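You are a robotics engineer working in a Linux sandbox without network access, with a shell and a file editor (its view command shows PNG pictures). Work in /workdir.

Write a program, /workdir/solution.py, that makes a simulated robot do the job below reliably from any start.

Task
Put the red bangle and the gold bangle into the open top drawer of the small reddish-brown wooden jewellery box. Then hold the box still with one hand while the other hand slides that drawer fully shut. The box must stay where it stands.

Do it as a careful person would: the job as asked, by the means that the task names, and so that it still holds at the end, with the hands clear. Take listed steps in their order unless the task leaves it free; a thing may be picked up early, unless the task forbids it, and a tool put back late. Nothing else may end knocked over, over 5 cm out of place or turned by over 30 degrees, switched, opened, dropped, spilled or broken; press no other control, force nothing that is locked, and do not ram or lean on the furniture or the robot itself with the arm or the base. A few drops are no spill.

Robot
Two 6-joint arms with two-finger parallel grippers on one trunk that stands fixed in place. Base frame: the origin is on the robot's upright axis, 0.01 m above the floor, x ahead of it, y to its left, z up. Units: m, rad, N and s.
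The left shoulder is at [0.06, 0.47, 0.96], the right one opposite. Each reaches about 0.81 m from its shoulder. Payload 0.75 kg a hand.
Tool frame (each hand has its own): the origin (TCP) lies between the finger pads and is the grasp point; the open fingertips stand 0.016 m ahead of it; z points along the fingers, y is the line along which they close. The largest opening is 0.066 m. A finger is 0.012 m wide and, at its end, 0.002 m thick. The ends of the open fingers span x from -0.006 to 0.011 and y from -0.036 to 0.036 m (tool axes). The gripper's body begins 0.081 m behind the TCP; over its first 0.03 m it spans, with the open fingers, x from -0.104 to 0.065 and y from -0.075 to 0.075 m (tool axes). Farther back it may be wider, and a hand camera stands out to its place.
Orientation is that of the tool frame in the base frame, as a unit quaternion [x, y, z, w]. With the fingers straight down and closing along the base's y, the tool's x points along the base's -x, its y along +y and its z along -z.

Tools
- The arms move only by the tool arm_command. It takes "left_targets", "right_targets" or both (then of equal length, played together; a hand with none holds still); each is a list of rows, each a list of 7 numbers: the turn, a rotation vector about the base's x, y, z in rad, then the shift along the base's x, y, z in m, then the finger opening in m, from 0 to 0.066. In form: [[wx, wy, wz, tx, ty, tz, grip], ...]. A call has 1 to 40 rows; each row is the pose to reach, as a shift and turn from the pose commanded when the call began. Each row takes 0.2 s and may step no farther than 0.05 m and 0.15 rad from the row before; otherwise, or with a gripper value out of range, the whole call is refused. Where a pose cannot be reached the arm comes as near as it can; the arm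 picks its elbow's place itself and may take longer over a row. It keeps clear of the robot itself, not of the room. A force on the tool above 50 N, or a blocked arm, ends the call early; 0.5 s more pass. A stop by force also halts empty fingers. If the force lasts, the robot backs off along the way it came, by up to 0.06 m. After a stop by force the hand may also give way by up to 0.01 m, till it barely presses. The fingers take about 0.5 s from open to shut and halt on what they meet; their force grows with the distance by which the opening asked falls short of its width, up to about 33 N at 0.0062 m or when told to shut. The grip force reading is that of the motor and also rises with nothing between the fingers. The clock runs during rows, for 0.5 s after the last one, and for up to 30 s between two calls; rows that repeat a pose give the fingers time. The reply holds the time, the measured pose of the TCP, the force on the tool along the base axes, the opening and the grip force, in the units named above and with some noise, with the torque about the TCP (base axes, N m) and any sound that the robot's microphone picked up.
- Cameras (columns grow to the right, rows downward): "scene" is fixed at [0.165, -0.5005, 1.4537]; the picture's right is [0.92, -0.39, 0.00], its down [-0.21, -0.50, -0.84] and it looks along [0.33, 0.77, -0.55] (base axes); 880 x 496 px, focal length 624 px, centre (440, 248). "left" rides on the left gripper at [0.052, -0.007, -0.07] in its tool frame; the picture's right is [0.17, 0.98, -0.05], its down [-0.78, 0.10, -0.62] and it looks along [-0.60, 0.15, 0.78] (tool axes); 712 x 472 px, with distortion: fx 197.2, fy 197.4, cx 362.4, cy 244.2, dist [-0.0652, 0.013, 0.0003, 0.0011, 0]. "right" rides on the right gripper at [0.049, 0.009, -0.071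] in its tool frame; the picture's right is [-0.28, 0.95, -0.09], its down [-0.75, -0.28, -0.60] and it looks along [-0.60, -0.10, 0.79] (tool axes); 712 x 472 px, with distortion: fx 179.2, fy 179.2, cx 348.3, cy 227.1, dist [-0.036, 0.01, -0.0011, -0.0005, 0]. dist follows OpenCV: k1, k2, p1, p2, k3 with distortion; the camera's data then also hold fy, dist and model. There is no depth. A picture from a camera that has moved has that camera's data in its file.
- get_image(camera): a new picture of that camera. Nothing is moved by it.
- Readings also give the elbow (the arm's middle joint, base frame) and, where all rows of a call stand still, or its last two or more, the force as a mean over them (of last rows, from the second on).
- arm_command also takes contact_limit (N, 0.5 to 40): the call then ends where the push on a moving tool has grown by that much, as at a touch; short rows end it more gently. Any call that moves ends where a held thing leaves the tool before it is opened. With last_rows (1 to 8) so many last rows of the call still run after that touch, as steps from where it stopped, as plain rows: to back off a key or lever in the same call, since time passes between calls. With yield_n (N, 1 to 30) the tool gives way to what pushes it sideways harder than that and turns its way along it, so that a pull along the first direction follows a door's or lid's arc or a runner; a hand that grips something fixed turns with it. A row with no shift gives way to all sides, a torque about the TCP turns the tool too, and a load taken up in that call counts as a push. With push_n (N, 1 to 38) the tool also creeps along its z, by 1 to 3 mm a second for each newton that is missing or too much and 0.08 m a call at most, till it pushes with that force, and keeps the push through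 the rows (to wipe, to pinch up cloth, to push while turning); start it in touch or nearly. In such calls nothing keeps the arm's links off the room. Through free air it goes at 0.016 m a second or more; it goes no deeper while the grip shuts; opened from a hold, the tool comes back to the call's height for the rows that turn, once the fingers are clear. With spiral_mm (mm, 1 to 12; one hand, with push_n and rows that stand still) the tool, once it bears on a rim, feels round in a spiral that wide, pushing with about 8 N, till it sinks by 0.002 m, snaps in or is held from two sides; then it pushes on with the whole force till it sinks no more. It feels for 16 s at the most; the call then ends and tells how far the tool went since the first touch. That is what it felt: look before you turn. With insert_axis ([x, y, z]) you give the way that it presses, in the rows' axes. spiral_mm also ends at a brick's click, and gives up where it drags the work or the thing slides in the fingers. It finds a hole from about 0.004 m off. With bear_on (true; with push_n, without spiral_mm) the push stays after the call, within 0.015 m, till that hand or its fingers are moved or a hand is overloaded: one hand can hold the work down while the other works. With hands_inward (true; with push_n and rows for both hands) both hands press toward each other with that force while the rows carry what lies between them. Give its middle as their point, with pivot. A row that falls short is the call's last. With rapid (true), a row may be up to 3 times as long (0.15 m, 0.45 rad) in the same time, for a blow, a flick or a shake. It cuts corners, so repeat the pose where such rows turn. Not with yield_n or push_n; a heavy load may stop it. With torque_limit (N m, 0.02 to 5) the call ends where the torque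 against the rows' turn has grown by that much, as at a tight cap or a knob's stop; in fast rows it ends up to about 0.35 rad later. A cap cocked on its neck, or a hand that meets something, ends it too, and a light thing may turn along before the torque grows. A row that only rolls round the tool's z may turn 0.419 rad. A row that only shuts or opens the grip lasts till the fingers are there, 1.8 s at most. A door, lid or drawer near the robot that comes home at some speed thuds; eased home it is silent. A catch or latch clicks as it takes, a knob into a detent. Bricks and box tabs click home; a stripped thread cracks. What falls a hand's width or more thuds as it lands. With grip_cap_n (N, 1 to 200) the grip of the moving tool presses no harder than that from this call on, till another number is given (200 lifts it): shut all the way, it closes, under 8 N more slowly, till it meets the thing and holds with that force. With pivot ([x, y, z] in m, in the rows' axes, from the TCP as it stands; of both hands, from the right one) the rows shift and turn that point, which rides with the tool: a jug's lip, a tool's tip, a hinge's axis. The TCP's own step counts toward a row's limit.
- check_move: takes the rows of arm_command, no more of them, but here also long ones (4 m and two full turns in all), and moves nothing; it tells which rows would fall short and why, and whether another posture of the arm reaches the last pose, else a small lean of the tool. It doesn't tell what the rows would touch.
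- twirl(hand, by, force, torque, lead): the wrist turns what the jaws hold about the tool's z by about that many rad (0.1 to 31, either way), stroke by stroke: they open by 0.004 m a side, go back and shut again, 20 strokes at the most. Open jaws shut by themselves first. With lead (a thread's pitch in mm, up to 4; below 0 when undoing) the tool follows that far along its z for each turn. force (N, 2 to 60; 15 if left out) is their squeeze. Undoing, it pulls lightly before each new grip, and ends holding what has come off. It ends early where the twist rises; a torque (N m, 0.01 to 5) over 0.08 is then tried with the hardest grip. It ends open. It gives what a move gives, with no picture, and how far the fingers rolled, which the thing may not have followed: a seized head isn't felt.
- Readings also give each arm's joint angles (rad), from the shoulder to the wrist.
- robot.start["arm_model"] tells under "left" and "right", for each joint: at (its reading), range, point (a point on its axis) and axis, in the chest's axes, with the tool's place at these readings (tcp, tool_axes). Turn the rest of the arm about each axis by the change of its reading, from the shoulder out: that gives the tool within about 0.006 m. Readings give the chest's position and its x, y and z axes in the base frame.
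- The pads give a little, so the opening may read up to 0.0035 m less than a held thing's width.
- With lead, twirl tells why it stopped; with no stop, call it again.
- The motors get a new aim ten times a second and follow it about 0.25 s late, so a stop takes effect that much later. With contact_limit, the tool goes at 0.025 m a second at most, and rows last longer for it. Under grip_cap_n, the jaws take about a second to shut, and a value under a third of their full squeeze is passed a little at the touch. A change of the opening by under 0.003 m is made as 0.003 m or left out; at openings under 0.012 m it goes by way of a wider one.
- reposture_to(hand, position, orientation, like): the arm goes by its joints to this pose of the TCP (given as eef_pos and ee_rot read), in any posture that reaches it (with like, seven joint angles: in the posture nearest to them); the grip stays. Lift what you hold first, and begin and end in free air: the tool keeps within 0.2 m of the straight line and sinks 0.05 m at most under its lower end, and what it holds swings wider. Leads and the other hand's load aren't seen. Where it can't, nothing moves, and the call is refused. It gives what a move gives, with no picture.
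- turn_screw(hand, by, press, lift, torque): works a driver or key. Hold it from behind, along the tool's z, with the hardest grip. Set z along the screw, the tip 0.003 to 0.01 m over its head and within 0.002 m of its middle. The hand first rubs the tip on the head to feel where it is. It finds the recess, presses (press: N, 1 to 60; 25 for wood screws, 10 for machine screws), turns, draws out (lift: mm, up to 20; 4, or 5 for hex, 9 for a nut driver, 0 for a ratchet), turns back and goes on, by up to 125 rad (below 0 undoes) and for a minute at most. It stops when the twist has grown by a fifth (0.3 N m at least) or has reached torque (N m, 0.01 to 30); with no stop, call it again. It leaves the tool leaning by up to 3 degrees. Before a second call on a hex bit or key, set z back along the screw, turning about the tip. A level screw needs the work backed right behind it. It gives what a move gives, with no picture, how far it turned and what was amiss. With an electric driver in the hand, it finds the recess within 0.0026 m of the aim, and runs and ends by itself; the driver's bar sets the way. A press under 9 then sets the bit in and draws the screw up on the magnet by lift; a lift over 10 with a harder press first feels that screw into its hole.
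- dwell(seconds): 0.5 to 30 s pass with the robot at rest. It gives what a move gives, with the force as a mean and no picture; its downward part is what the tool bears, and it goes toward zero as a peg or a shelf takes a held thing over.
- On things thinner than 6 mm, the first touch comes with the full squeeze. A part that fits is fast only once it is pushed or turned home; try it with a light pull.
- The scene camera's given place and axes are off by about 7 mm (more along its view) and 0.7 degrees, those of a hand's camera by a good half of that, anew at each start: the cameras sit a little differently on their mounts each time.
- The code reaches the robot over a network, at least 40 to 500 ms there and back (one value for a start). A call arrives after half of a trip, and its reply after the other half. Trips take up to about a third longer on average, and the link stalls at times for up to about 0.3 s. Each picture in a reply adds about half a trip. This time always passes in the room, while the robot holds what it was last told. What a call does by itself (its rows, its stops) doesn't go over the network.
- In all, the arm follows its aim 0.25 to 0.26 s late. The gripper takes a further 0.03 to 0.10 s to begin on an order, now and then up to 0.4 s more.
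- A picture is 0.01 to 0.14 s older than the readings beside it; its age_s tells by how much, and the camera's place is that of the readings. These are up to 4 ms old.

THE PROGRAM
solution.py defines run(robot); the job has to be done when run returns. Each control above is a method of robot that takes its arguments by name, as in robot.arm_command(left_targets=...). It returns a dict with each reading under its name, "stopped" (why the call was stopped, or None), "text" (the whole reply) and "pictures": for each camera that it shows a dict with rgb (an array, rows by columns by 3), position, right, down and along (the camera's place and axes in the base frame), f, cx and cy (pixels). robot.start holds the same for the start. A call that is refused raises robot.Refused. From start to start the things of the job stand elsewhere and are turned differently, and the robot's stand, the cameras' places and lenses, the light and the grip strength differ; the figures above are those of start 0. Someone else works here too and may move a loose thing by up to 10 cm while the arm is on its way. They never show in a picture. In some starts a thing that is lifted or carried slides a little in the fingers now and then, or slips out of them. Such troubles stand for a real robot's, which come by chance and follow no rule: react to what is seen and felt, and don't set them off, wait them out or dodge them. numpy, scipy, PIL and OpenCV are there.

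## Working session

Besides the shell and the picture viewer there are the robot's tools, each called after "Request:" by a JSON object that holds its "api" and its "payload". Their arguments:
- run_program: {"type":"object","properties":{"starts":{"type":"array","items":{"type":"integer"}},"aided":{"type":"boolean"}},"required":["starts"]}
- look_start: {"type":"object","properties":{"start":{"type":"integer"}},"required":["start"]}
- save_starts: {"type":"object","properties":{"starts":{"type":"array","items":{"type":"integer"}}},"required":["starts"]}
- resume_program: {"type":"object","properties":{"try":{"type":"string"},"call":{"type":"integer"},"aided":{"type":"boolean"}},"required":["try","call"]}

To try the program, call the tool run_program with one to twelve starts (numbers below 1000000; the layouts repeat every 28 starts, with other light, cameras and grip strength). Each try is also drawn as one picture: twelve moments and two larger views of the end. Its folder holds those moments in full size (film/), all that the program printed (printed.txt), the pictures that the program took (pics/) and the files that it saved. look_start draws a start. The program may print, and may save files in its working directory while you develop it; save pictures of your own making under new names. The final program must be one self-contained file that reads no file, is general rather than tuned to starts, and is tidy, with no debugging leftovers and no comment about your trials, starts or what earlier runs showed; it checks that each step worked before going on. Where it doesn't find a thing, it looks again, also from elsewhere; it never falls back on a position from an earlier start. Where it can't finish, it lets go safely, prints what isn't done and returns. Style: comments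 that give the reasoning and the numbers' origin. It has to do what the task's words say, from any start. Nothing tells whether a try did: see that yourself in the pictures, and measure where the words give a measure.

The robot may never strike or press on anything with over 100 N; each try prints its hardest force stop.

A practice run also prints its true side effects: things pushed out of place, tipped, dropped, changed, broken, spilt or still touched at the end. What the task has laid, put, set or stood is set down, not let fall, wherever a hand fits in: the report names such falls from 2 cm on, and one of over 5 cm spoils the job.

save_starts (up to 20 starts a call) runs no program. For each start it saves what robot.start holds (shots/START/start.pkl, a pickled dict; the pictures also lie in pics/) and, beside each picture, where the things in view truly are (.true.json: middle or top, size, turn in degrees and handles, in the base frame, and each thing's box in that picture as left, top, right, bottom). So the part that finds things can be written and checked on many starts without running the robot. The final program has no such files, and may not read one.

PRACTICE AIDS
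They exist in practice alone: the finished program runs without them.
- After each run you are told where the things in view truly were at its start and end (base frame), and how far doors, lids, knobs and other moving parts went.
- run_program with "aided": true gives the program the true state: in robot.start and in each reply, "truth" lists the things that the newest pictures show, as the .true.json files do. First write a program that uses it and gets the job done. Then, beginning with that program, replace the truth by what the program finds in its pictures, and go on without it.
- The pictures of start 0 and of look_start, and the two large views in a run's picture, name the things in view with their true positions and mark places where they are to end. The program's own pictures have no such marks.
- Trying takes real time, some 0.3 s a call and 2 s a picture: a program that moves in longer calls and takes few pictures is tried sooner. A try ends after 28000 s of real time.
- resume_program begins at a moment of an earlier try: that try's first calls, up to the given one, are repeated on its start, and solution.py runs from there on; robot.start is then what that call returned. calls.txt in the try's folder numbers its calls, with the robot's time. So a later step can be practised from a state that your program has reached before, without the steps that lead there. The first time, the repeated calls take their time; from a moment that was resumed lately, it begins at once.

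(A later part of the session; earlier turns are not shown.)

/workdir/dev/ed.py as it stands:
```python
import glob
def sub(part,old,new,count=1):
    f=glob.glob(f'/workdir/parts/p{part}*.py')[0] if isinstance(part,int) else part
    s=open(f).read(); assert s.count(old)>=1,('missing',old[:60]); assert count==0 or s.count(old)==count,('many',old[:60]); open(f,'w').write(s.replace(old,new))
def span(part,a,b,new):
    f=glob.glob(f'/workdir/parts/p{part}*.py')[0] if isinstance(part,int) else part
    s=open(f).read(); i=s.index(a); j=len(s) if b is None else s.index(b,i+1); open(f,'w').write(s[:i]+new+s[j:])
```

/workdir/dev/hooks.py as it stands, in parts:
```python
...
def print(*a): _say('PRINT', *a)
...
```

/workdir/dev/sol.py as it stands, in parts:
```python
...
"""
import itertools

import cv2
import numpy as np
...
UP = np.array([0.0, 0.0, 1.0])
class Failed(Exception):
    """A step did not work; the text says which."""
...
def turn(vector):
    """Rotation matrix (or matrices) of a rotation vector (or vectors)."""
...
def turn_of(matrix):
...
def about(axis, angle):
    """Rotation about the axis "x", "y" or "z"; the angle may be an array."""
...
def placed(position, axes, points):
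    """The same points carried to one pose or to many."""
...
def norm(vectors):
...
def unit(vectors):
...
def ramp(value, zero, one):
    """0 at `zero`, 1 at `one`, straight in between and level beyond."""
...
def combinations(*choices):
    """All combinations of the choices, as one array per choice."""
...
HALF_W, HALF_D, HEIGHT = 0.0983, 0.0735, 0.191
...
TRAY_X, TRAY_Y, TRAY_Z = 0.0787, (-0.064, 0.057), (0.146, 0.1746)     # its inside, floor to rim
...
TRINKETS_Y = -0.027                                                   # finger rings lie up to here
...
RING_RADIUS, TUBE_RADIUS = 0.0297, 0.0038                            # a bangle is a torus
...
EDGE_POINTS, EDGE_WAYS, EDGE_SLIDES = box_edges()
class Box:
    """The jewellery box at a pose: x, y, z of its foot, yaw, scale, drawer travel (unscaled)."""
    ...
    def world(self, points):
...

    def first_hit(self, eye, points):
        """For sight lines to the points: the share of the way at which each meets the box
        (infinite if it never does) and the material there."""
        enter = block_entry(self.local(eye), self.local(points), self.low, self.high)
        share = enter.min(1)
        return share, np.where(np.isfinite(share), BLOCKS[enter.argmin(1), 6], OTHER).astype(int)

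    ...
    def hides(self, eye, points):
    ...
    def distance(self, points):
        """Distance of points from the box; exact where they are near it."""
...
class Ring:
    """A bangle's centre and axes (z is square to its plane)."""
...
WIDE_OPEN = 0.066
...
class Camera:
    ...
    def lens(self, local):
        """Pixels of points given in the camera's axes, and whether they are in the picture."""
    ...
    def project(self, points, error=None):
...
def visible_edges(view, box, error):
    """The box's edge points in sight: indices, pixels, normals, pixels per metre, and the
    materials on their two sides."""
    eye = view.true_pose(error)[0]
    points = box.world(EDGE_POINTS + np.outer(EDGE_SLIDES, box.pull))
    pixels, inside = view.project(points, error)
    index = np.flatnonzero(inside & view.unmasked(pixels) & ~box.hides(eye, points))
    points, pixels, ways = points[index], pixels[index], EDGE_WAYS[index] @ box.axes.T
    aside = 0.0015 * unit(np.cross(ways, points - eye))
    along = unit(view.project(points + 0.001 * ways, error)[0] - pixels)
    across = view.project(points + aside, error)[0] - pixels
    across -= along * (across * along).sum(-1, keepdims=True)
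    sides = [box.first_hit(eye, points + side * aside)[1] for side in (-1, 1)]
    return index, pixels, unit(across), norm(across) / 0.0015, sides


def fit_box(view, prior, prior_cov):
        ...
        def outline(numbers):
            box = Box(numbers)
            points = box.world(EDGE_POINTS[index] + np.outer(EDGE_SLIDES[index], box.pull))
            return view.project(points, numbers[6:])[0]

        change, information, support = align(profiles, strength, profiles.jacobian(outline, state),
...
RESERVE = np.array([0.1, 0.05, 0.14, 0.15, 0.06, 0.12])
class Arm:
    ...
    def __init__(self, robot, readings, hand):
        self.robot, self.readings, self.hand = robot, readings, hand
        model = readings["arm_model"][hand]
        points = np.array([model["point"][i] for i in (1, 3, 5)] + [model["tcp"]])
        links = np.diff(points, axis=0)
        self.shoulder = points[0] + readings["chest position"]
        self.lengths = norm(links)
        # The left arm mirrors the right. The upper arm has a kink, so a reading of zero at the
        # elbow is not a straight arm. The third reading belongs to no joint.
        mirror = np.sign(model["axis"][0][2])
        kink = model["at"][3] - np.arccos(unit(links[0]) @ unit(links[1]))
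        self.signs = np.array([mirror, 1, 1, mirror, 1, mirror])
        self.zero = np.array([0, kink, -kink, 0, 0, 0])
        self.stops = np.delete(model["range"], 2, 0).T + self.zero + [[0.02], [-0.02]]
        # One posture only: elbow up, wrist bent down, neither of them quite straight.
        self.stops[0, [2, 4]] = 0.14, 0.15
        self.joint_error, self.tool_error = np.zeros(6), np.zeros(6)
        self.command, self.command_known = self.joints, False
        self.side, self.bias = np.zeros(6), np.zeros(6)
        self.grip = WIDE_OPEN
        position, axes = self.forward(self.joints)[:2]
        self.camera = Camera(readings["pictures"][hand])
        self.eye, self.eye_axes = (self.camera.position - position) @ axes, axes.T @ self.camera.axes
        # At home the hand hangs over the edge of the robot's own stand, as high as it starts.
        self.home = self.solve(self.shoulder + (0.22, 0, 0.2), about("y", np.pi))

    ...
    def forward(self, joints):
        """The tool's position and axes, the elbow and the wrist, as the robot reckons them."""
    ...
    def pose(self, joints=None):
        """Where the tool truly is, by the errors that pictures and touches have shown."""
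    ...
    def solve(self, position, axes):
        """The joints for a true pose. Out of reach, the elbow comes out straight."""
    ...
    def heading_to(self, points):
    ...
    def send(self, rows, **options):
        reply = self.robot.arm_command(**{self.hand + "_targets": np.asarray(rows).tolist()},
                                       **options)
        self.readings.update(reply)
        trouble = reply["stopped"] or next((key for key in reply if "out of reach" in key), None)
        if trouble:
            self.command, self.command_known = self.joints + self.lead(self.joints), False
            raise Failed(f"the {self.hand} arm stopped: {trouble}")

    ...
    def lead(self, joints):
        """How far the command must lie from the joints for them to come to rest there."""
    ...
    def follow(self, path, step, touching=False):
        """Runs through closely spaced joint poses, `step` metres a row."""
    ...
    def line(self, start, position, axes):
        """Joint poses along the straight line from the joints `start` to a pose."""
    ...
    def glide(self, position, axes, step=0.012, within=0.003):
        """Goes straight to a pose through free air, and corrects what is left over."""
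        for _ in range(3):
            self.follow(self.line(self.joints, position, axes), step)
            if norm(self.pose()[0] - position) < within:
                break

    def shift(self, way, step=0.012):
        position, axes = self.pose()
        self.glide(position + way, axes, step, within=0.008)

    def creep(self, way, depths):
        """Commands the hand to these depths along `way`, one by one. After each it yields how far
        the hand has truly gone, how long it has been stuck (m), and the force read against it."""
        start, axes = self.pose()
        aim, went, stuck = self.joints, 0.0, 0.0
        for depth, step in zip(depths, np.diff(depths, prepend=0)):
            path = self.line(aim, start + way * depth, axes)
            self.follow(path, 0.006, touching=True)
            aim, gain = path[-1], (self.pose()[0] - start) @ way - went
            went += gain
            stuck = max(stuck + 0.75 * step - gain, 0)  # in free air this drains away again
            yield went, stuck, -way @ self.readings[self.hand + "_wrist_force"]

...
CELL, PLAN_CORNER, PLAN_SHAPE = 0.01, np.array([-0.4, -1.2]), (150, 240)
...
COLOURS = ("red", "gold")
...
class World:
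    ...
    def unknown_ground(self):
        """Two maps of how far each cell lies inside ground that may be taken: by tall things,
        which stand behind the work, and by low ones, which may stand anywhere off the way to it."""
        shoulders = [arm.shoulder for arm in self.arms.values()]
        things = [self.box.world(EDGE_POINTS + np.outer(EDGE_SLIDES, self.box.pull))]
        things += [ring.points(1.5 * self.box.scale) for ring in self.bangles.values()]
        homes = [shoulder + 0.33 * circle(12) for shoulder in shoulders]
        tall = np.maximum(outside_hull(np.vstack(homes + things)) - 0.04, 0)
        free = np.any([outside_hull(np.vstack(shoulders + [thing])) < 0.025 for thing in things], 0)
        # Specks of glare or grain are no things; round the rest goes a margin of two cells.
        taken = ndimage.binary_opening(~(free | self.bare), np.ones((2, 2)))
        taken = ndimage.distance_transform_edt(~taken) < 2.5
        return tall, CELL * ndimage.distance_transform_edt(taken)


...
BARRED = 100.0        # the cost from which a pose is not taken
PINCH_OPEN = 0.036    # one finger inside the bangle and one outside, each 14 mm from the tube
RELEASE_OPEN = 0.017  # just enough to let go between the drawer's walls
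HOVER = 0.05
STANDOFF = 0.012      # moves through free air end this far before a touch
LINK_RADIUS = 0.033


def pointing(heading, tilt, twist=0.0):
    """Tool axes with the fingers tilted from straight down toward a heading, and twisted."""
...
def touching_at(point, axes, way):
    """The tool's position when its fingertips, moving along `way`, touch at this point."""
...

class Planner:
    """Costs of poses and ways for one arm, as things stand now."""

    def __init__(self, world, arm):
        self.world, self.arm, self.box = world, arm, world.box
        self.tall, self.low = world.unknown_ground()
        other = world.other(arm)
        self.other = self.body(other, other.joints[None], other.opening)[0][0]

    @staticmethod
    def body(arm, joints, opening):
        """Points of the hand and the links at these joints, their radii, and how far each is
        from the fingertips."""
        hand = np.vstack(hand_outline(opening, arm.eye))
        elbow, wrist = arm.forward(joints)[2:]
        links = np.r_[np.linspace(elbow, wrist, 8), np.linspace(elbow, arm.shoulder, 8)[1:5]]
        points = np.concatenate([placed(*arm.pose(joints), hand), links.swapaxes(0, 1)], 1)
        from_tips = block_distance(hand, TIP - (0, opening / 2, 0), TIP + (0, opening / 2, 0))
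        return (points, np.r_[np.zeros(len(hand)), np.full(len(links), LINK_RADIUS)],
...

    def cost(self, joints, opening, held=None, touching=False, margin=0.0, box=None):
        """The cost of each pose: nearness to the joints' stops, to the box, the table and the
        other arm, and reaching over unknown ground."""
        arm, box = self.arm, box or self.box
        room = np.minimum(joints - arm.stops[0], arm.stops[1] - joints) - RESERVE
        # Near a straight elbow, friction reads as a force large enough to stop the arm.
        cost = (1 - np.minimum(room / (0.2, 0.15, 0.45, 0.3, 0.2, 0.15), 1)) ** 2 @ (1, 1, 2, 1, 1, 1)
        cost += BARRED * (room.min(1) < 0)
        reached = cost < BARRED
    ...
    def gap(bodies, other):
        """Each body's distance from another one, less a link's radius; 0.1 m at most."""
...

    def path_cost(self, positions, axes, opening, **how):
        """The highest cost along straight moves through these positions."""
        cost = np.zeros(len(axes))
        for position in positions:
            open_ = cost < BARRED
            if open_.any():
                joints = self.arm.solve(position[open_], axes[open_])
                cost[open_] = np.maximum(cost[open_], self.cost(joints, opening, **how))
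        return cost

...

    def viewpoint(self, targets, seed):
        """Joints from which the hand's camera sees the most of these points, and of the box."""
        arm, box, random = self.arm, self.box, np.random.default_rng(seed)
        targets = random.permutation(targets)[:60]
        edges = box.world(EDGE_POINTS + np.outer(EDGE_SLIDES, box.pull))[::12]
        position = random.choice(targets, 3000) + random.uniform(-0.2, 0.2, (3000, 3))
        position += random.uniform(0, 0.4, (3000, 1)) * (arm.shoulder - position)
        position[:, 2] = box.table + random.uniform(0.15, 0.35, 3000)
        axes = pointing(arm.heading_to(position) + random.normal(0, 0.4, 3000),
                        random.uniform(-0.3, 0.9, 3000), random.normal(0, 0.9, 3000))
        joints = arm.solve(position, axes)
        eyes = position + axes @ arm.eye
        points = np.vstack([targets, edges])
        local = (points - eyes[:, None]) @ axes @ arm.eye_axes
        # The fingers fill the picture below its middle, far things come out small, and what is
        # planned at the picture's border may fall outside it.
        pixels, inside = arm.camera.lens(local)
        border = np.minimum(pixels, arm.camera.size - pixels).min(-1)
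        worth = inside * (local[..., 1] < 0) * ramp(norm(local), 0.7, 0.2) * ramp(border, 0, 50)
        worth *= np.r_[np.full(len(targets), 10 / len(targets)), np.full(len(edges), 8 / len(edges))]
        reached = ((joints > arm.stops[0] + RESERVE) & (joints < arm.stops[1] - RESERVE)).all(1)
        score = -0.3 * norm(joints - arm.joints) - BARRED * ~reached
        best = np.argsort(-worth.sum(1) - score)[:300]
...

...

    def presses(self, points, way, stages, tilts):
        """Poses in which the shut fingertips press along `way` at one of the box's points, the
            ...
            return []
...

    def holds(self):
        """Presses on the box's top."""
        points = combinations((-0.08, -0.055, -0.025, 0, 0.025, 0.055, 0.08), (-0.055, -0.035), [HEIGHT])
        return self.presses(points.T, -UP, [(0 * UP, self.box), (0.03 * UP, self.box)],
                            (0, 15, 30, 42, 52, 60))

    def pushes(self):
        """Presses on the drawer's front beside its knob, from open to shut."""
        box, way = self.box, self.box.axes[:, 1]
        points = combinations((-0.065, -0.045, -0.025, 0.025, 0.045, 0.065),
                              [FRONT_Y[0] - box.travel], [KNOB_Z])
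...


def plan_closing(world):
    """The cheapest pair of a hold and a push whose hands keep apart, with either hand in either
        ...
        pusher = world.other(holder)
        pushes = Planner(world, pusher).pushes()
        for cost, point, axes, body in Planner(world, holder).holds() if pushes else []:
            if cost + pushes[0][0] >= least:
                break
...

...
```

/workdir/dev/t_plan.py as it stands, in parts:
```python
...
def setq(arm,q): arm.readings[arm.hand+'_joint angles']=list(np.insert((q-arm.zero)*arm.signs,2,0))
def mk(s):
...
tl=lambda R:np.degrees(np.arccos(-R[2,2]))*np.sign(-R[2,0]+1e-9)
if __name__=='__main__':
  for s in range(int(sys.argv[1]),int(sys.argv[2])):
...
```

View /workdir/dev/m1.png

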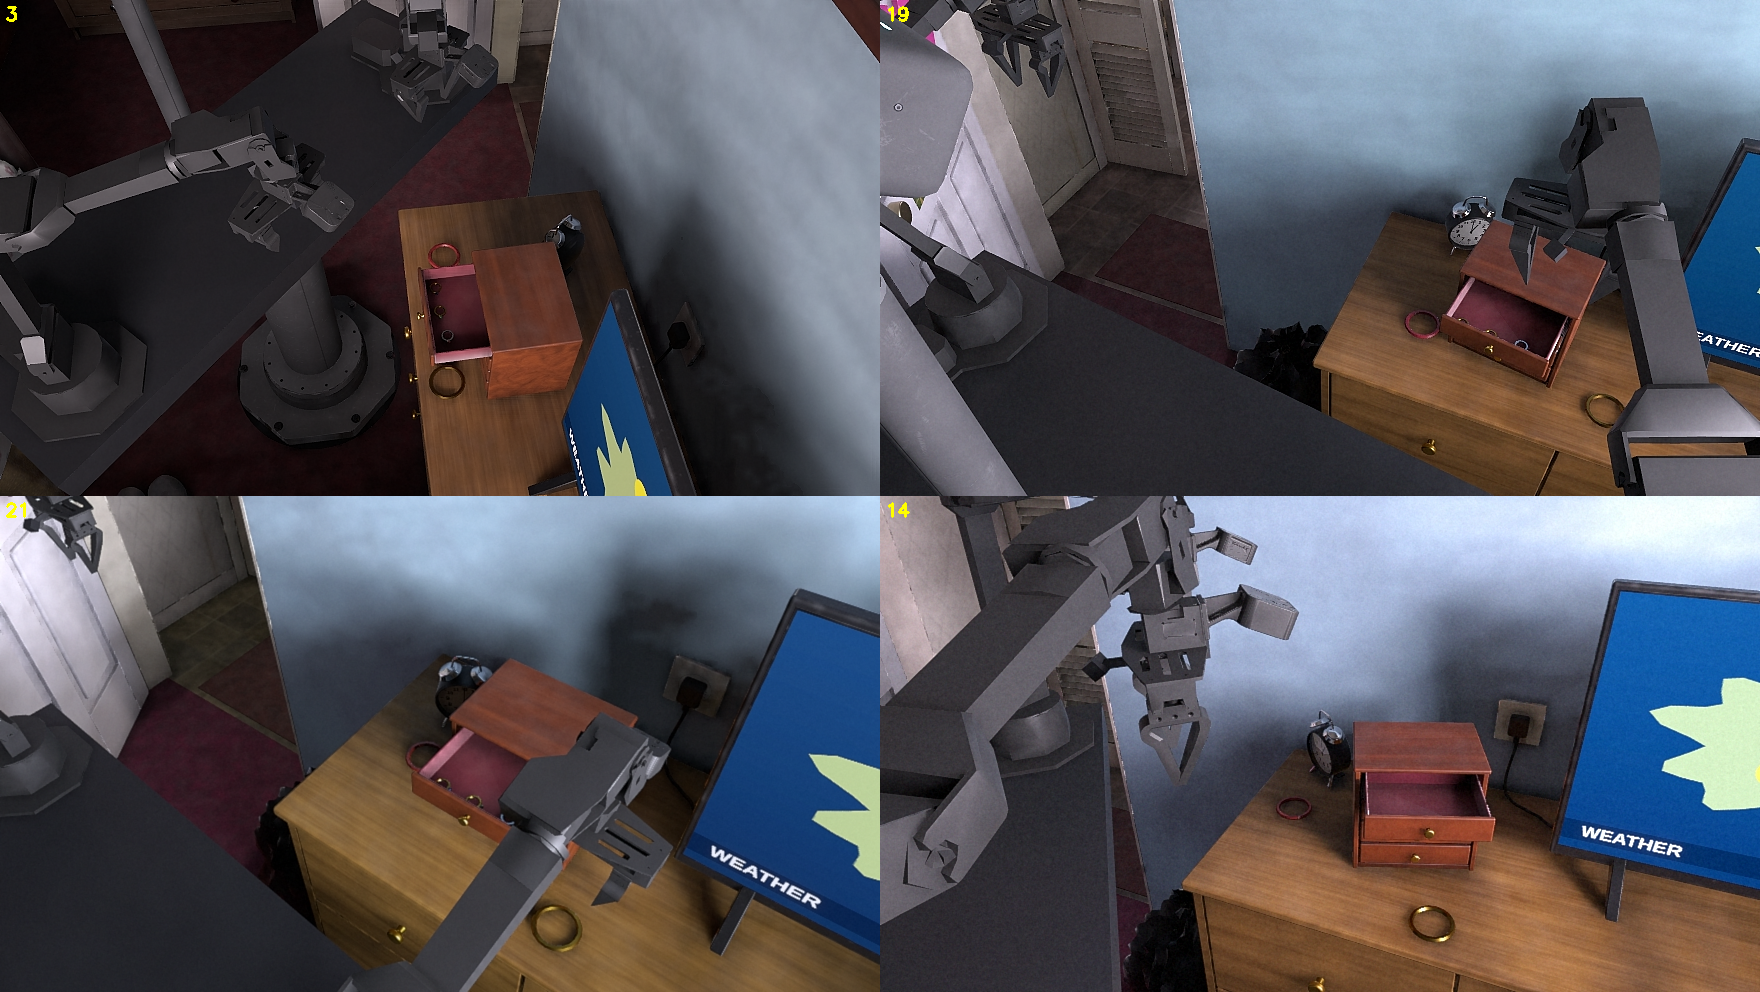

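```bash
cd /workdir && python - <<'E'
import sys; sys.path.insert(0,'dev')
from ed import *
# ---- arm
sub(5,'''        self.grip = WIDE_OPEN
        position''','''        self.grip, self.trail = WIDE_OPEN, []
        position''')
sub(5,'''        self.eye, self.eye_axes = (self.camera.position - position) @ axes, axes.T @ self.camera.axes
''','''        self.eye = (self.camera.position - position) @ axes
        self.eye_axes = axes.T @ self.camera.axes
''')
sub(5,'''            self.command, self.command_known = self.joints + self.lead(self.joints), False
''','''            self.command, self.command_known = self.joints, False
''')
sub(5,'''        for _ in range(3):
            self.follow(self.line(self.joints, position, axes), step)''','''        self.trail.append(self.joints)
        for _ in range(3):
            self.follow(self.line(self.joints, position, axes), step)''')
span(5,'    def shift(self','    def creep','''    def back_out(self, lift=0.0):
        """Rises by `lift`, then retraces the short moves that led into a tight spot."""
        stations, self.trail = self.trail[::-1], []
        if lift:
            position, axes = self.pose()
            stations = [self.solve(position + lift * UP, axes)] + [
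                joints for joints in stations if self.pose(joints)[0][2] > position[2] + lift]
        if stations:
            self.follow(np.vstack([self.line(one, *self.pose(two))
                                   for one, two in zip([self.joints] + stations, stations)]), 0.01)

''')
sub(5,'''        start, axes = self.pose()
        aim, went''','''        self.trail.append(self.joints)
        start, axes = self.pose()
        aim, went''')
# ---- planner
span(7,'class Planner:','    @staticmethod\n    def body','''@dataclass
class Grasp:
    """A pinch of a bangle: the tool's pose, the bangle in the tool's frame, and the shift from
    there to where the hand comes from."""
    cost: float
    arm: Arm
    position: np.ndarray
    axes: np.ndarray
    held: Ring
    way_out: np.ndarray


class Planner:
    """Costs of poses and ways for one arm; `alone` supposes that the other one has gone home."""

    def __init__(self, world, arm, alone=False):
        self.arm, self.box = arm, world.box
        self.tall, self.low = world.unknown_ground()
        other = world.other(arm)
        joints = other.home if alone else other.joints
        self.other = self.body(other, joints[None], other.opening)[0][0]

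''')
span(7,'    def cost(self','    @staticmethod\n    def gap','''    def strain(self, joints):
        """The cost of each pose by its nearness to the joints' stops. A straight elbow counts
        double: there, friction reads as a force large enough to stop the arm."""
        room = np.minimum(joints - self.arm.stops[0], self.arm.stops[1] - joints) - RESERVE
        nearness = ramp(room, np.array([0.2, 0.15, 0.45, 0.3, 0.2, 0.15]), 0)
        return nearness ** 2 @ (1, 1, 2, 1, 1, 1) + BARRED * (room.min(-1) < 0)

    def crowding(self, joints, opening, held=None, touching=False, margin=0.0, box=None):
        """The cost of each pose by its nearness to the box, the table and the other arm, and by
        its reaching over unknown ground."""
        arm, box = self.arm, box or self.box
        points, radius, from_tips = self.body(arm, joints, opening)
        # The hand's direction is less sure than its fingertips' place, so the room that a point
        # wants grows with its distance from them.
        flank = np.clip(0.2 * (from_tips - 0.015), 0, 0.028) + margin
        wanted = flank if touching else np.minimum(0.006 + 0.15 * from_tips, 0.028) + margin
        if held:
            ring = placed(*arm.pose(joints), held.points(box.scale))
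            points = np.concatenate([points, ring], 1)
            radius, flank, wanted = (np.pad(each, (0, ring.shape[1]), constant_values=value)
                                     for each, value in ((radius, TUBE_RADIUS * box.scale),
                                                         (flank, margin), (wanted, 0.005 + margin)))
        height = points[..., 2] - box.table - radius
        shares = np.array([
            ((box.distance(points) - radius)[:, wanted > 0.003] / wanted[wanted > 0.003]).min(1),
            (height[:, flank > 0.003] / flank[flank > 0.003]).min(1),
            self.gap(points[:, ::-3], self.other) / 0.04]).clip(-1, 2)
        cell = ((points[..., :2] - PLAN_CORNER) / CELL).round().astype(int)
        cell = tuple(np.moveaxis(np.clip(cell, 0, np.subtract(PLAN_SHAPE, 1)), -1, 0))
        unknown = self.tall[cell] + self.low[cell] * (height < HEIGHT * box.scale)
        cost = (8 * np.maximum(1 - shares, 0) ** 2 + 0.5 * ramp(shares, 2, 1)).sum(0)
        return cost + 40 * unknown.max(1) + BARRED * (shares.min(0) < 0.2)

    def cost(self, joints, opening, **how):
        cost = self.strain(joints)
        reached = cost < BARRED
        if reached.any():
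            cost[reached] += self.crowding(joints[reached], opening, **how)
        return cost

''')
span(7,'    def path_cost','    def viewpoint','''    def path_cost(self, positions, axes, opening, least=0.0, **how):
        """The highest cost along straight moves through these positions, `least` at least."""
        cost = least + np.zeros(len(axes))
        for position in positions:
            free = cost < BARRED
            if free.any():
                joints = self.arm.solve(position[free], axes[free])
                cost[free] = np.maximum(cost[free], self.cost(joints, opening, **how))
        return cost

    def vias(self, ends, held, count=150):
        """Free poses for a way between two ends: above it, drawn back, and round either end."""
        arm, random = self.arm, np.random.default_rng(0)

        def between(one, two):
            return one + random.uniform(-0.2, 1.2, (count, 1)).clip(0, 1) * (two - one)

        def leaning(position, axes):  # fingers that lean outward reach farther
            sideways = about("z", arm.heading_to(position))[..., 1]
            lean = random.uniform(-0.5, 0.1, (count, 1))
            return arm.solve(position, turn(sideways * lean) @ axes)

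        places, axes = arm.pose(ends)
        above = leaning(between(*places) + random.uniform(0, 0.2, (count, 1)) * UP,
                        arm.pose(between(*ends))[1])
        drawn_back = np.c_[between(*ends)[:, :3], between(*ends)[:, 3:]]
        raised, folded = random.uniform(0, 0.7, (2, count))
        drawn_back[:, [1, 2, 4]] += np.c_[-raised - folded / 2, folded,
                                          (raised - folded / 2) * random.random(count)]
        around = [leaning(place + random.normal((0, 0, 0.04), 0.05, (count, 3)), each)
                  for place, each in zip(places, axes)]
        chosen = []
        for poses in [above, drawn_back] + around:
            cost = self.cost(poses, arm.grip, held=held, margin=0.02)
            order = np.argsort(cost // 3, kind="stable")[:18]
            chosen.append(poses[order[cost[order] < BARRED]])
        return np.vstack(chosen)

    def leg_cost(self, poses, ends, held):
        """The mean cost along one leg of a way, and whether the leg is barred."""
        cost = self.crowding(poses, self.arm.grip, held, margin=0.015)
        # An end may be close to things, and the arm has to get there or away all the same.
        at_end = norm((poses[:, None] - ends) * LEVER).min(1) < 0.03
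        barred = np.any((cost >= BARRED) & ~at_end)
        cost = cost % BARRED + self.strain(poses) % BARRED
        if held:  # should it slip, it is to land flat on the dresser and not on the floor
            position, axes = self.arm.pose(poses)
            beeline = np.linspace(*self.arm.pose(ends)[0][:, :2], 30)
            stray = norm(position[:, None, :2] - beeline).min(1)
            cost += np.clip(100 * (stray - 0.015), 0, 20) + 10 * (1 - (axes @ held.axes)[:, 2, 2])
        return cost.mean(), barred

    def route(self, goal, held=None):
        """Closely spaced joint poses along the cheapest way from here to the goal, through any
        of the vias. A leg is only checked once a cheapest way uses it."""
        ends = np.array([self.arm.joints, goal])
        nodes = np.vstack([ends, self.arm.home, self.vias(ends, held)])
        length = norm((nodes[:, None] - nodes) * LEVER) + 1e-6
        weight, checked = length + 0.05, set()
        while True:
            before = csgraph.dijkstra(weight, indices=0, return_predecessors=True)[1]
            legs = [(before[1], 1)]
            while legs[0][0] != 0:
                legs.insert(0, (before[legs[0][0]], legs[0][0]))
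            if checked.issuperset(legs):
                break
            for one, two in set(legs) - checked:
                poses = np.linspace(nodes[one], nodes[two], 3 + int(length[one, two] / 0.02))
                cost, barred = self.leg_cost(poses, ends, held)
                weight[one, two] += 0.5 * cost * length[one, two] + BARRED * barred
                weight[two, one] = weight[one, two]
                checked |= {(one, two), (two, one)}
        if sum(weight[leg] for leg in legs) >= BARRED:
            raise Failed(f"the {self.arm.hand} arm has no free way")
        return np.vstack([np.linspace(nodes[one], nodes[two], 2 + int(length[one, two] / 0.002))
                          for one, two in legs])

''')
span(7,'    def viewpoint','    def presses','''    def viewpoint(self, targets, used, count=3000):
        """Joints from which the hand's camera sees the most of these points and of the box,
        away from the last few of the places `used` before."""
        arm, box, random = self.arm, self.box, np.random.default_rng(len(used))
        targets = random.permutation(targets)[:60]
        edges = box.edges()[::12]
        position = random.choice(targets, count) + random.uniform(-0.2, 0.2, (count, 3))
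        position += random.uniform(0, 0.4, (count, 1)) * (arm.shoulder - position)
        position[:, 2] = box.world(HEIGHT * UP)[2] + random.uniform(0.02, 0.18, count)
        axes = pointing(arm.heading_to(position) + random.normal(0, 0.4, count),
                        random.uniform(-0.3, 0.9, count), random.normal(0, 0.9, count))
        joints = arm.solve(position, axes)
        eyes = position + axes @ arm.eye
        points = np.vstack([targets, edges])
        local = (points - eyes[:, None]) @ axes @ arm.eye_axes
        # The fingers fill the picture below its middle, far things come out small, and what is
        # planned at the picture's border may fall outside it.
        pixels, inside = arm.camera.lens(local)
        border = np.minimum(pixels, arm.camera.size - pixels).min(-1)
        worth = inside * (local[..., 1] < 0) * ramp(norm(local), 0.7, 0.2) * ramp(border, 0, 50)
        worth *= np.concatenate([np.full(len(each), 10 / len(each)) for each in (targets, edges)])
        score = -0.3 * norm(joints - arm.joints) - self.strain(joints)
        for eye in used[-3:]:
            score -= 3 * ramp(norm(eyes - eye), 0.12, 0.02)
        best = np.argsort(-worth.sum(1) - score)[:300]
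        score = score[best] - self.crowding(joints[best], arm.grip, margin=0.04)
        score += [worth[i] @ ~box.hides(eyes[i], points) for i in best]
        if score.max() < -BARRED / 2:
            raise Failed(f"the {arm.hand} hand has no place to look from")
        return joints[best[score.argmax()]]

    def grasps(self, ring):
        """The best pinch of a bangle's tube for each way of holding it. The fingers close along
        a spoke and tilt along the tube, so both reach the table."""
        scale, found = self.box.scale, []
        for tilt, side in itertools.product(np.radians(GRASP_TILTS), (-1, 1)):
            axes = pointing(np.radians(np.arange(0, 360, 10)), tilt)
            pinch = ring.centre + side * RING_RADIUS * scale * axes[..., 1]
            position = touching_at(pinch - TUBE_RADIUS * scale * UP, axes, -UP)
            cost = self.path_cost([position, position + SKIM * UP], axes, PINCH_OPEN)
            # The hand comes from above or, under the open drawer, low and from behind.
            ways = np.array([np.tile(HOVER * UP, (len(axes), 1)),
                             1.3 * SKIM * UP - 0.07 * unit(axes[..., 2] * (1, 1, 0))])
            costs = np.array([self.path_cost([position + way], axes, PINCH_OPEN, cost, margin=0.008)
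                              for way in ways[:1 + bool(tilt)]])
            costs[1:] += 0.5
            cost = costs.min(0) + 1.5 * tilt ** 2
            # The hand cannot twist through its stop, so keep the best on either side of it.
            twist = self.arm.solve(position, axes)[:, 5]
            for i in {np.argmin(cost + BARRED * (sign * twist < 0)) for sign in (-1, 1)}:
                held = Ring((ring.centre - position[i]) @ axes[i], axes[i].T)
                found.append(Grasp(cost[i], self.arm, position[i], axes[i], held,
                                   ways[costs[:, i].argmin(), i]))
        return sorted(found, key=lambda grasp: grasp.cost)

    def set_down(self, held, slot, start):
        """The best way, from the joints `start`, to lay the held bangle at x = `slot` in the
        drawer: cost, four positions from above the drawer down to its floor, and the tool's axes.

        The bangle comes in over the middle of the opening and moves back as it sinks, so that
        it lands behind the finger rings. It may be tipped a little, for more reach or because
        it has turned in the fingers.
        """
        arm, box = self.arm, self.box
        heading = about("z", arm.heading_to(box.world((slot, -HALF_D, 0))))
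        spins = about("z", np.radians(np.arange(0, 360, 10)))
        axes = np.concatenate([spins @ arm.pose(start)[1]] + [
            heading @ about("y", -tip) @ spins @ held.axes.T for tip in np.radians((0, 8, 16, 24))])
        behind, axes = np.repeat((0.005, -0.002), len(axes)), np.concatenate([axes, axes])
        tip = norm((axes @ held.axes)[:, :2, 2])
        middle = (TRAY_Y[0] - box.travel - HALF_D) / 2
        back = TRINKETS_Y - box.travel + RING_RADIUS + TUBE_RADIUS + behind
        floor = TRAY_Z[0] + TUBE_RADIUS + RING_RADIUS * tip
        positions = [box.world(np.stack(np.broadcast_arrays(slot, y, z), 1)) - axes @ held.centre
                     for y, z in ((middle - 0.003, floor + 0.055), (middle + 0.003, floor + 0.022),
                                  (back, floor + 0.010), (back, floor))]
        cost = self.path_cost(positions[2::-1], axes, RELEASE_OPEN, held=held)
        cost += 25 * tip ** 2 + 1.5 * (behind < 0) + norm(arm.solve(positions[0], axes) - start) / 2
        i = cost.argmin()
        return cost[i], [position[i] for position in positions], axes[i]

''')
sub(7,'''HOVER = 0.05
''','''GRASP_TILTS = (-42, -32, -16, 0, 16, 27, 37, 45)  # degrees; beyond, the hand meets the table
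SLOTS = (-0.039, 0.039)  # the bangles lie side by side, each 6 mm from a side of the drawer
HOVER = 0.05
SKIM = 0.02           # fingertips this high pass over a bangle
''')
sub(7,'''LINK_RADIUS = 0.033
''','''LINK_RADIUS = 0.033
LEVER = np.array([0.65, 0.65, 0.4, 0.2, 0.2, 0.1])  # about so many metres per radian of a joint
''')
span(7,'    def holds','    def pushes','''    def holds(self):
        """Presses on the box's top; a hand at the end of its reach takes a front corner."""
        points = combinations((-0.08, -0.055, -0.025, 0, 0.025, 0.055, 0.08), (-0.055, -0.035),
                              [HEIGHT]).T
        corners = combinations((-0.088, -0.083, 0.083, 0.088), [-0.063], [HEIGHT]).T
        stages = [(0 * UP, self.box), (0.03 * UP, self.box)]
        return (self.presses(points, -UP, stages, (0, 15, 30, 42, 52, 60))
                or self.presses(np.vstack([points, corners]), -UP, stages, (64, 68, 72, 76)))

''')
sub(7,'''def plan_closing(world):''','''def plan_transfers(world, ring):
    """For each slot, the least cost of taking this bangle there, and the grasp for it."""
    plans = [(BARRED, None)] * len(SLOTS)
    for arm in world.arms.values():
        planner = Planner(world, arm, alone=True)
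        for grasp in planner.grasps(ring):
            start = arm.solve(grasp.position, grasp.axes)
            for i, slot in enumerate(SLOTS):
                if grasp.cost < plans[i][0]:
                    cost = grasp.cost + planner.set_down(grasp.held, slot, start)[0]
                    plans[i] = min(plans[i], (cost, grasp), key=lambda plan: plan[0])
    return plans


def plan_closing(world):''')
sub(7,'Planner(world, pusher).pushes()','Planner(world, pusher, alone=True).pushes()')
sub(7,'''        for cost, point, axes, body in Planner(world, holder).holds() if pushes else []:
''','''        holds = Planner(world, holder, alone=True).holds() if pushes else []
        for cost, point, axes, body in holds:
''')
sub(1,'import itertools\n','import itertools\nfrom dataclasses import dataclass\n')
sub(2,'''    def first_hit(self''','''    def edges(self):
        return self.world(EDGE_POINTS + np.outer(EDGE_SLIDES, self.pull))

    def first_hit(self''')
sub(3,'''    points = box.world(EDGE_POINTS + np.outer(EDGE_SLIDES, box.pull))
''','''    points = box.edges()
''')
sub(3,'''            box = Box(numbers)
            points = box.world(EDGE_POINTS[index] + np.outer(EDGE_SLIDES[index], box.pull))
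            return view.project(points, numbers[6:])[0]
''','''            return view.project(Box(numbers).edges()[index], numbers[6:])[0]
''')
sub(6,'[self.box.world(EDGE_POINTS + np.outer(EDGE_SLIDES, self.box.pull))]','[self.box.edges()]')
span('dev/t_plan.py',"if __name__",None,'''def dur(a,path):
    p,R=a.forward(path)[:2]; return .2*np.maximum(norm(np.diff(p,axis=0))/.025,norm(turn_of(R[1:]@np.swapaxes(R[:-1],1,2)))/.12).sum()
def clear(P,path,held=None):
    pts,rad,_=P.body(P.arm,path[::5],P.arm.grip); d=(P.box.distance(pts)-rad).min()
    if held: d=min(d,P.box.distance(placed(*P.arm.pose(path[::5]),held.points(P.box.scale))).min()-.004)
    return d*1e3
def rt(w,a,q0,q1,held=None):
    setq(a,q0); P=Planner(w,a)
    try: path=P.route(q1,held); out='%.0fs/%.0f'%(dur(a,path),clear(P,path,held))
    except Failed: out='NOWAY'
    setq(a,a.home); return out
if __name__=='__main__':
  for s in (range(int(sys.argv[1]),int(sys.argv[2])) if len(sys.argv)==3 else map(int,sys.argv[1].split(','))):
    w=mk(s); line='%2d'%s; t0=time.time()
    plans=[plan_transfers(w,w.bangles[c]) for c in COLOURS]
    i=int(np.argmin([plans[0][i][0]+plans[1][1-i][0] for i in (0,1)]))
    for pl,j in zip(plans,(i,1-i)):
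        g=pl[j][1]; line+=' | %.0f,%.0f'%(pl[0][0],pl[1][0])
        if g:
            a=g.arm; q=a.solve(g.position+g.way_out,g.axes); p=Planner(w,a).set_down(g.held,SLOTS[j],q); q2=a.solve(p[1][0],p[2])
            a.grip=PINCH_OPEN; r1=rt(w,a,a.home,q); a.grip=0
            line+=' %s%d g%.1f t%.0f%s p t%.0f %s %s'%(a.hand[0],j,g.cost,tl(g.axes),'s'*bool(g.way_out[2]<.04),tl(p[2]),r1,rt(w,a,q,q2,g.held))
    try:
        H,Q=plan_closing(w); line+=' | hold %s %s t%.0f push %s t%.0f'%(H[0].hand[0],H[1][:2],tl(H[2]),Q[1][0],tl(Q[2]))
    except Failed as e: line+=' | noclose'
    print(line,'%.0fs'%(time.time()-t0),flush=True)
''')
E
export OMP_NUM_THREADS=1; python dev/t_plan.py 0 14 > /tmp/a.txt 2>&1 & sleep 3; cd /workdir; OMP_NUM_THREADS=1 python dev/t_plan.py 14 28 > /tmp/b.txt 2>&1; wait; cat /tmp/a.txt /tmp/b.txt
```

```text
 0 | 4,6 l0 g2.1 t-32 p t-35 6s/21 4s/14 | 7,8 r1 g3.9 t-42 p t-50 6s/15 2s/13 | hold l [ 0.    -0.035] t30 push -0.045 t-80 6s
 1 | 5,14 l0 g1.1 t37 p t44 4s/39 3s/17 | 13,14 r1 g3.4 t-42 p t-58 5s/52 2s/22 | hold l [-0.025 -0.035] t42 push 0.025 t-80 3s
 2 | 4,5 r0 g2.2 t-32s p t-32 6s/35 3s/16 | 3,2 r1 g1.0 t-32 p t-32 5s/21 3s/20 | hold l [-0.025 -0.035] t30 push 0.025 t80 4s
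 3 | 2,2 r1 g0.9 t-32 p t-32 7s/40 3s/17 | 100,100 | hold l [-0.025 -0.035] t42 push 0.025 t-65 4s
 4 | 2,5 l0 g0.7 t27 p t27 4s/43 3s/19 | 6,3 r1 g0.7 t27 p t35 4s/44 3s/25 | hold l [-0.08  -0.055] t42 push -0.025 t65 5s
 5 | 2,2 r0 g0.3 t27 p t27 6s/22 3s/20 | 3,2 r1 g0.9 t-32 p t-32 4s/24 3s/21 | hold l [-0.08  -0.035] t42 push -0.025 t50 4s
 6 | 2,2 r0 g0.3 t27 p t27 7s/49 4s/16 | 3,3 r1 g1.8 t-32 p t-32 5s/23 3s/18 | hold l [-0.025 -0.035] t42 push 0.025 t80 6s
 7 | 3,3 r1 g0.8 t-32 p t-37 7s/46 4s/15 | 2,3 r0 g1.3 t-32 p t-32 5s/37 3s/18 | hold l [ 0.    -0.035] t42 push -0.045 t-65 4s
 8 | 2,3 l0 g0.5 t27 p t34 4s/59 2s/21 | 3,3 r1 g1.1 t-32 p t-40 6s/29 2s/17 | hold l [-0.025 -0.035] t42 push 0.025 t65 4s
 9 | 2,3 l0 g0.3 t27 p t34 4s/71 2s/20 | 3,3 r1 g0.8 t-32 p t-32 5s/40 3s/20 | hold l [-0.025 -0.035] t30 push 0.025 t65 5s
10 | 2,2 r1 g1.1 t-32 p t-32 7s/48 4s/17 | 2,2 r0 g0.7 t27 p t27 5s/41 3s/18 | hold l [-0.025 -0.035] t42 push 0.025 t-65 5s
11 | 2,2 r0 g0.1 t-16 p t-16 5s/57 3s/17 | 2,2 r1 g0.1 t-16 p t-16 3s/60 3s/17 | hold r [ 0.    -0.035] t30 push -0.065 t-80 7s
12 | 3,6 l0 g0.4 t27 p t35 4s/43 3s/20 | 3,2 r1 g1.1 t-32 p t-32 5s/32 3s/17 | hold l [-0.025 -0.035] t42 push 0.025 t65 5s
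13 | 1,2 r1 g0.8 t-32 p t-32 7s/53 3s/17 | 7,13 r0 g6.2 t-32s p t-40 5s/39 3s/9 | hold l [-0.025 -0.035] t42 push 0.025 t-50 4s
14 | 4,11 l0 g0.8 t27 p t35 4s/40 3s/18 | 6,11 r1 g4.3 t-42s p t-58 5s/58 3s/13 | hold l [-0.08  -0.035] t30 push -0.025 t-65 3s
15 | 3,4 l0 g1.0 t-32 p t-39 6s/28 2s/8 | 4,2 r1 g1.1 t-32 p t-32 6s/27 3s/19 | hold l [-0.025 -0.035] t42 push 0.025 t65 5s
16 | 5,12 l0 g0.9 t-32 p t-47 6s/37 3s/24 | 2,2 r1 g0.5 t16 p t16 4s/39 3s/17 | hold r [ 0.025 -0.035] t42 push -0.025 t65 5s
17 | 2,2 l0 g0.1 t-16 p t-23 4s/61 2s/18 | 6,3 r1 g0.8 t-32 p t-38 7s/54 4s/17 | hold r [ 0.025 -0.035] t42 push -0.025 t50 6s
18 | 9,100 l0 g0.7 t37 p t53 5s/65 3s/31 | 3,3 r1 g1.9 t-32s p t-32 6s/38 3s/11 | hold r [ 0.025 -0.035] t42 push -0.025 t-80 4s
19 | 2,2 r0 g1.0 t-32 p t-32 5s/32 3s/17 | 3,2 r1 g0.3 t-16 p t-24 3s/35 3s/22 | hold l [-0.088 -0.063] t68 push 0.025 t-80 4s
20 | 3,6 l0 g0.3 t27 p t35 3s/82 3s/23 | 6,6 r1 g1.5 t-32s p t-40 4s/63 3s/26 | hold l [-0.025 -0.035] t42 push 0.025 t50 4s
21 | 4,3 r1 g1.8 t-32s p t-32 7s/17 3s/18 | 3,2 r0 g0.7 t-16 p t-16 2s/19 3s/19 | hold l [-0.088 -0.063] t76 push -0.025 t-65 5s
22 | 5,10 l0 g0.8 t-32 p t-40 7s/35 2s/10 | 8,9 r1 g3.4 t-42 p t-50 5s/45 2s/22 | hold l [-0.055 -0.035] t42 push -0.025 t65 4s
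23 | 3,5 l0 g0.9 t27 p t35 4s/22 3s/9 | 6,7 r1 g4.2 t-42s p t-50 6s/34 2s/8 | hold l [-0.025 -0.035] t42 push 0.025 t65 5s
24 | 3,2 r1 g0.8 t-32 p t-39 7s/43 4s/22 | 2,2 r0 g1.4 t27s p t27 4s/40 3s/21 | hold l [-0.08  -0.035] t42 push -0.025 t65 4s
25 | 5,8 l0 g1.4 t27 p t35 4s/30 3s/14 | 2,2 r1 g0.9 t-32 p t-32 5s/64 3s/19 | hold l [ 0.    -0.035] t42 push 0.045 t80 5s
26 | 3,6 l0 g0.6 t27 p t34 4s/57 3s/17 | 5,5 r1 g4.2 t-32s p t-32 5s/39 3s/18 | hold l [-0.025 -0.035] t30 push 0.045 t-65 6s
27 | 3,6 l0 g0.6 t27 p t35 3s/55 3s/25 | 2,2 r1 g0.7 t27 p t27 4s/45 3s/21 | hold l [-0.025 -0.035] t42 push 0.025 t50 6s
```

```bash
cd /workdir && export OMP_NUM_THREADS=1 && cat > /tmp/x.py <<'E'
import sys; sys.path.insert(0,'/workdir/dev')
from t_plan import *
for s in (3,13,14,23,26):
  w=mk(s); b=w.box; ring=w.bangles['gold']
  for roll in (0,10,20,30,40):
    res=[]
    for a in w.arms.values():
      P=Planner(w,a)
      for tilt in (-45,-42,-38,-32,-24,-16,0,16,27,37,45):
        for side in (-1,1):
          for sg in (-1,1):
            hs=np.arange(0,360,5)
            axes=about('z',np.radians(hs))@about('x',np.radians(roll*sg))@about('y',np.pi-np.radians(tilt))
            spoke=about('z',np.radians(hs))[...,1]
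            pos=touching_at(ring.centre+side*RING_RADIUS*b.scale*spoke-TUBE_RADIUS*UP,axes,-UP)
            c=P.path_cost([pos,pos+.015*UP],axes,PINCH_OPEN if roll==0 else .024); i=c.argmin(); res.append((c[i].round(1),a.hand,tilt,hs[i],a.solve(pos[i],axes[i]).round(1)))
    print(s,roll,*min(res,key=lambda r:r[0]))
E
python /tmp/x.py | sed 's/  */ /g'
```

```text
3 0 6.3 right -45 175 [ 0.9 1.1 1.3 -1.2 0.7 -1.3]
3 10 2.4 right -38 235 [0.5 1.1 1.2 0.9 0.5 2. ]
3 20 2.4 right 45 55 [ 0.4 1.1 1.2 1.3 0.6 -1.4]
3 30 5.9 right -32 235 [ 0.7 1. 1.3 -1.2 0.3 -2.4]
3 40 101.0 left -45 195 [-1. 1.4 0.8 1.4 0.6 0.5]
13 0 4.2 right -42 175 [ 0.7 1.1 1.3 -1.2 0.6 -1.3]
13 10 1.7 right -38 225 [0.4 1.1 1.2 1. 0.4 2. ]
13 20 1.3 right 45 40 [ 0.4 1.1 1.3 1.6 0.5 -1.5]
13 30 4.4 right -32 245 [0.4 1.3 0.8 0.9 1.1 2.1]
13 40 1.7 right 0 325 [ 0.5 1. 1.4 1.4 0.3 -0.2]
14 0 1.0 right -38 225 [0.6 1.2 0.9 0.3 0.4 2.7]
14 10 1.2 right -32 220 [0.6 1.3 0.7 0.4 0.6 2.8]
14 20 0.6 right 37 30 [ 0.6 1.2 0.9 0.7 0.4 -0.4]
14 30 0.6 right -16 175 [ 0.6 1.2 0.9 0.4 0.5 -2.7]
14 40 0.6 right 0 150 [ 0.6 1.2 1.1 0.9 0.4 -2.8]
23 0 0.4 right -32 235 [0.5 0.8 1.1 0.4 0.7 2.5]
23 10 0.5 right -32 240 [0.5 0.9 1. 0.5 0.9 2.3]
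23 20 0.4 right 37 40 [ 0.5 0.8 1.2 0.8 0.6 -0.6]
23 30 0.7 right -24 285 [0.6 0.7 1.5 0.6 0.5 1.3]
23 40 0.4 right 0 145 [ 0.5 0.7 1.5 0.7 0.4 -2.6]
26 0 1.1 right -38 270 [0.4 1. 1.2 0.9 0.8 1.3]
26 10 0.7 right -32 255 [0.4 1. 1.2 0.8 0.8 1.8]
26 20 0.4 right 16 140 [ 0.4 1. 1.2 0.6 0.8 -2.4]
26 30 0.5 right 16 140 [ 0.4 1. 1.3 0.8 0.7 -2.8]
26 40 1.7 right 0 325 [ 0.4 0.9 1.6 1.4 0.3 -0.2]
```

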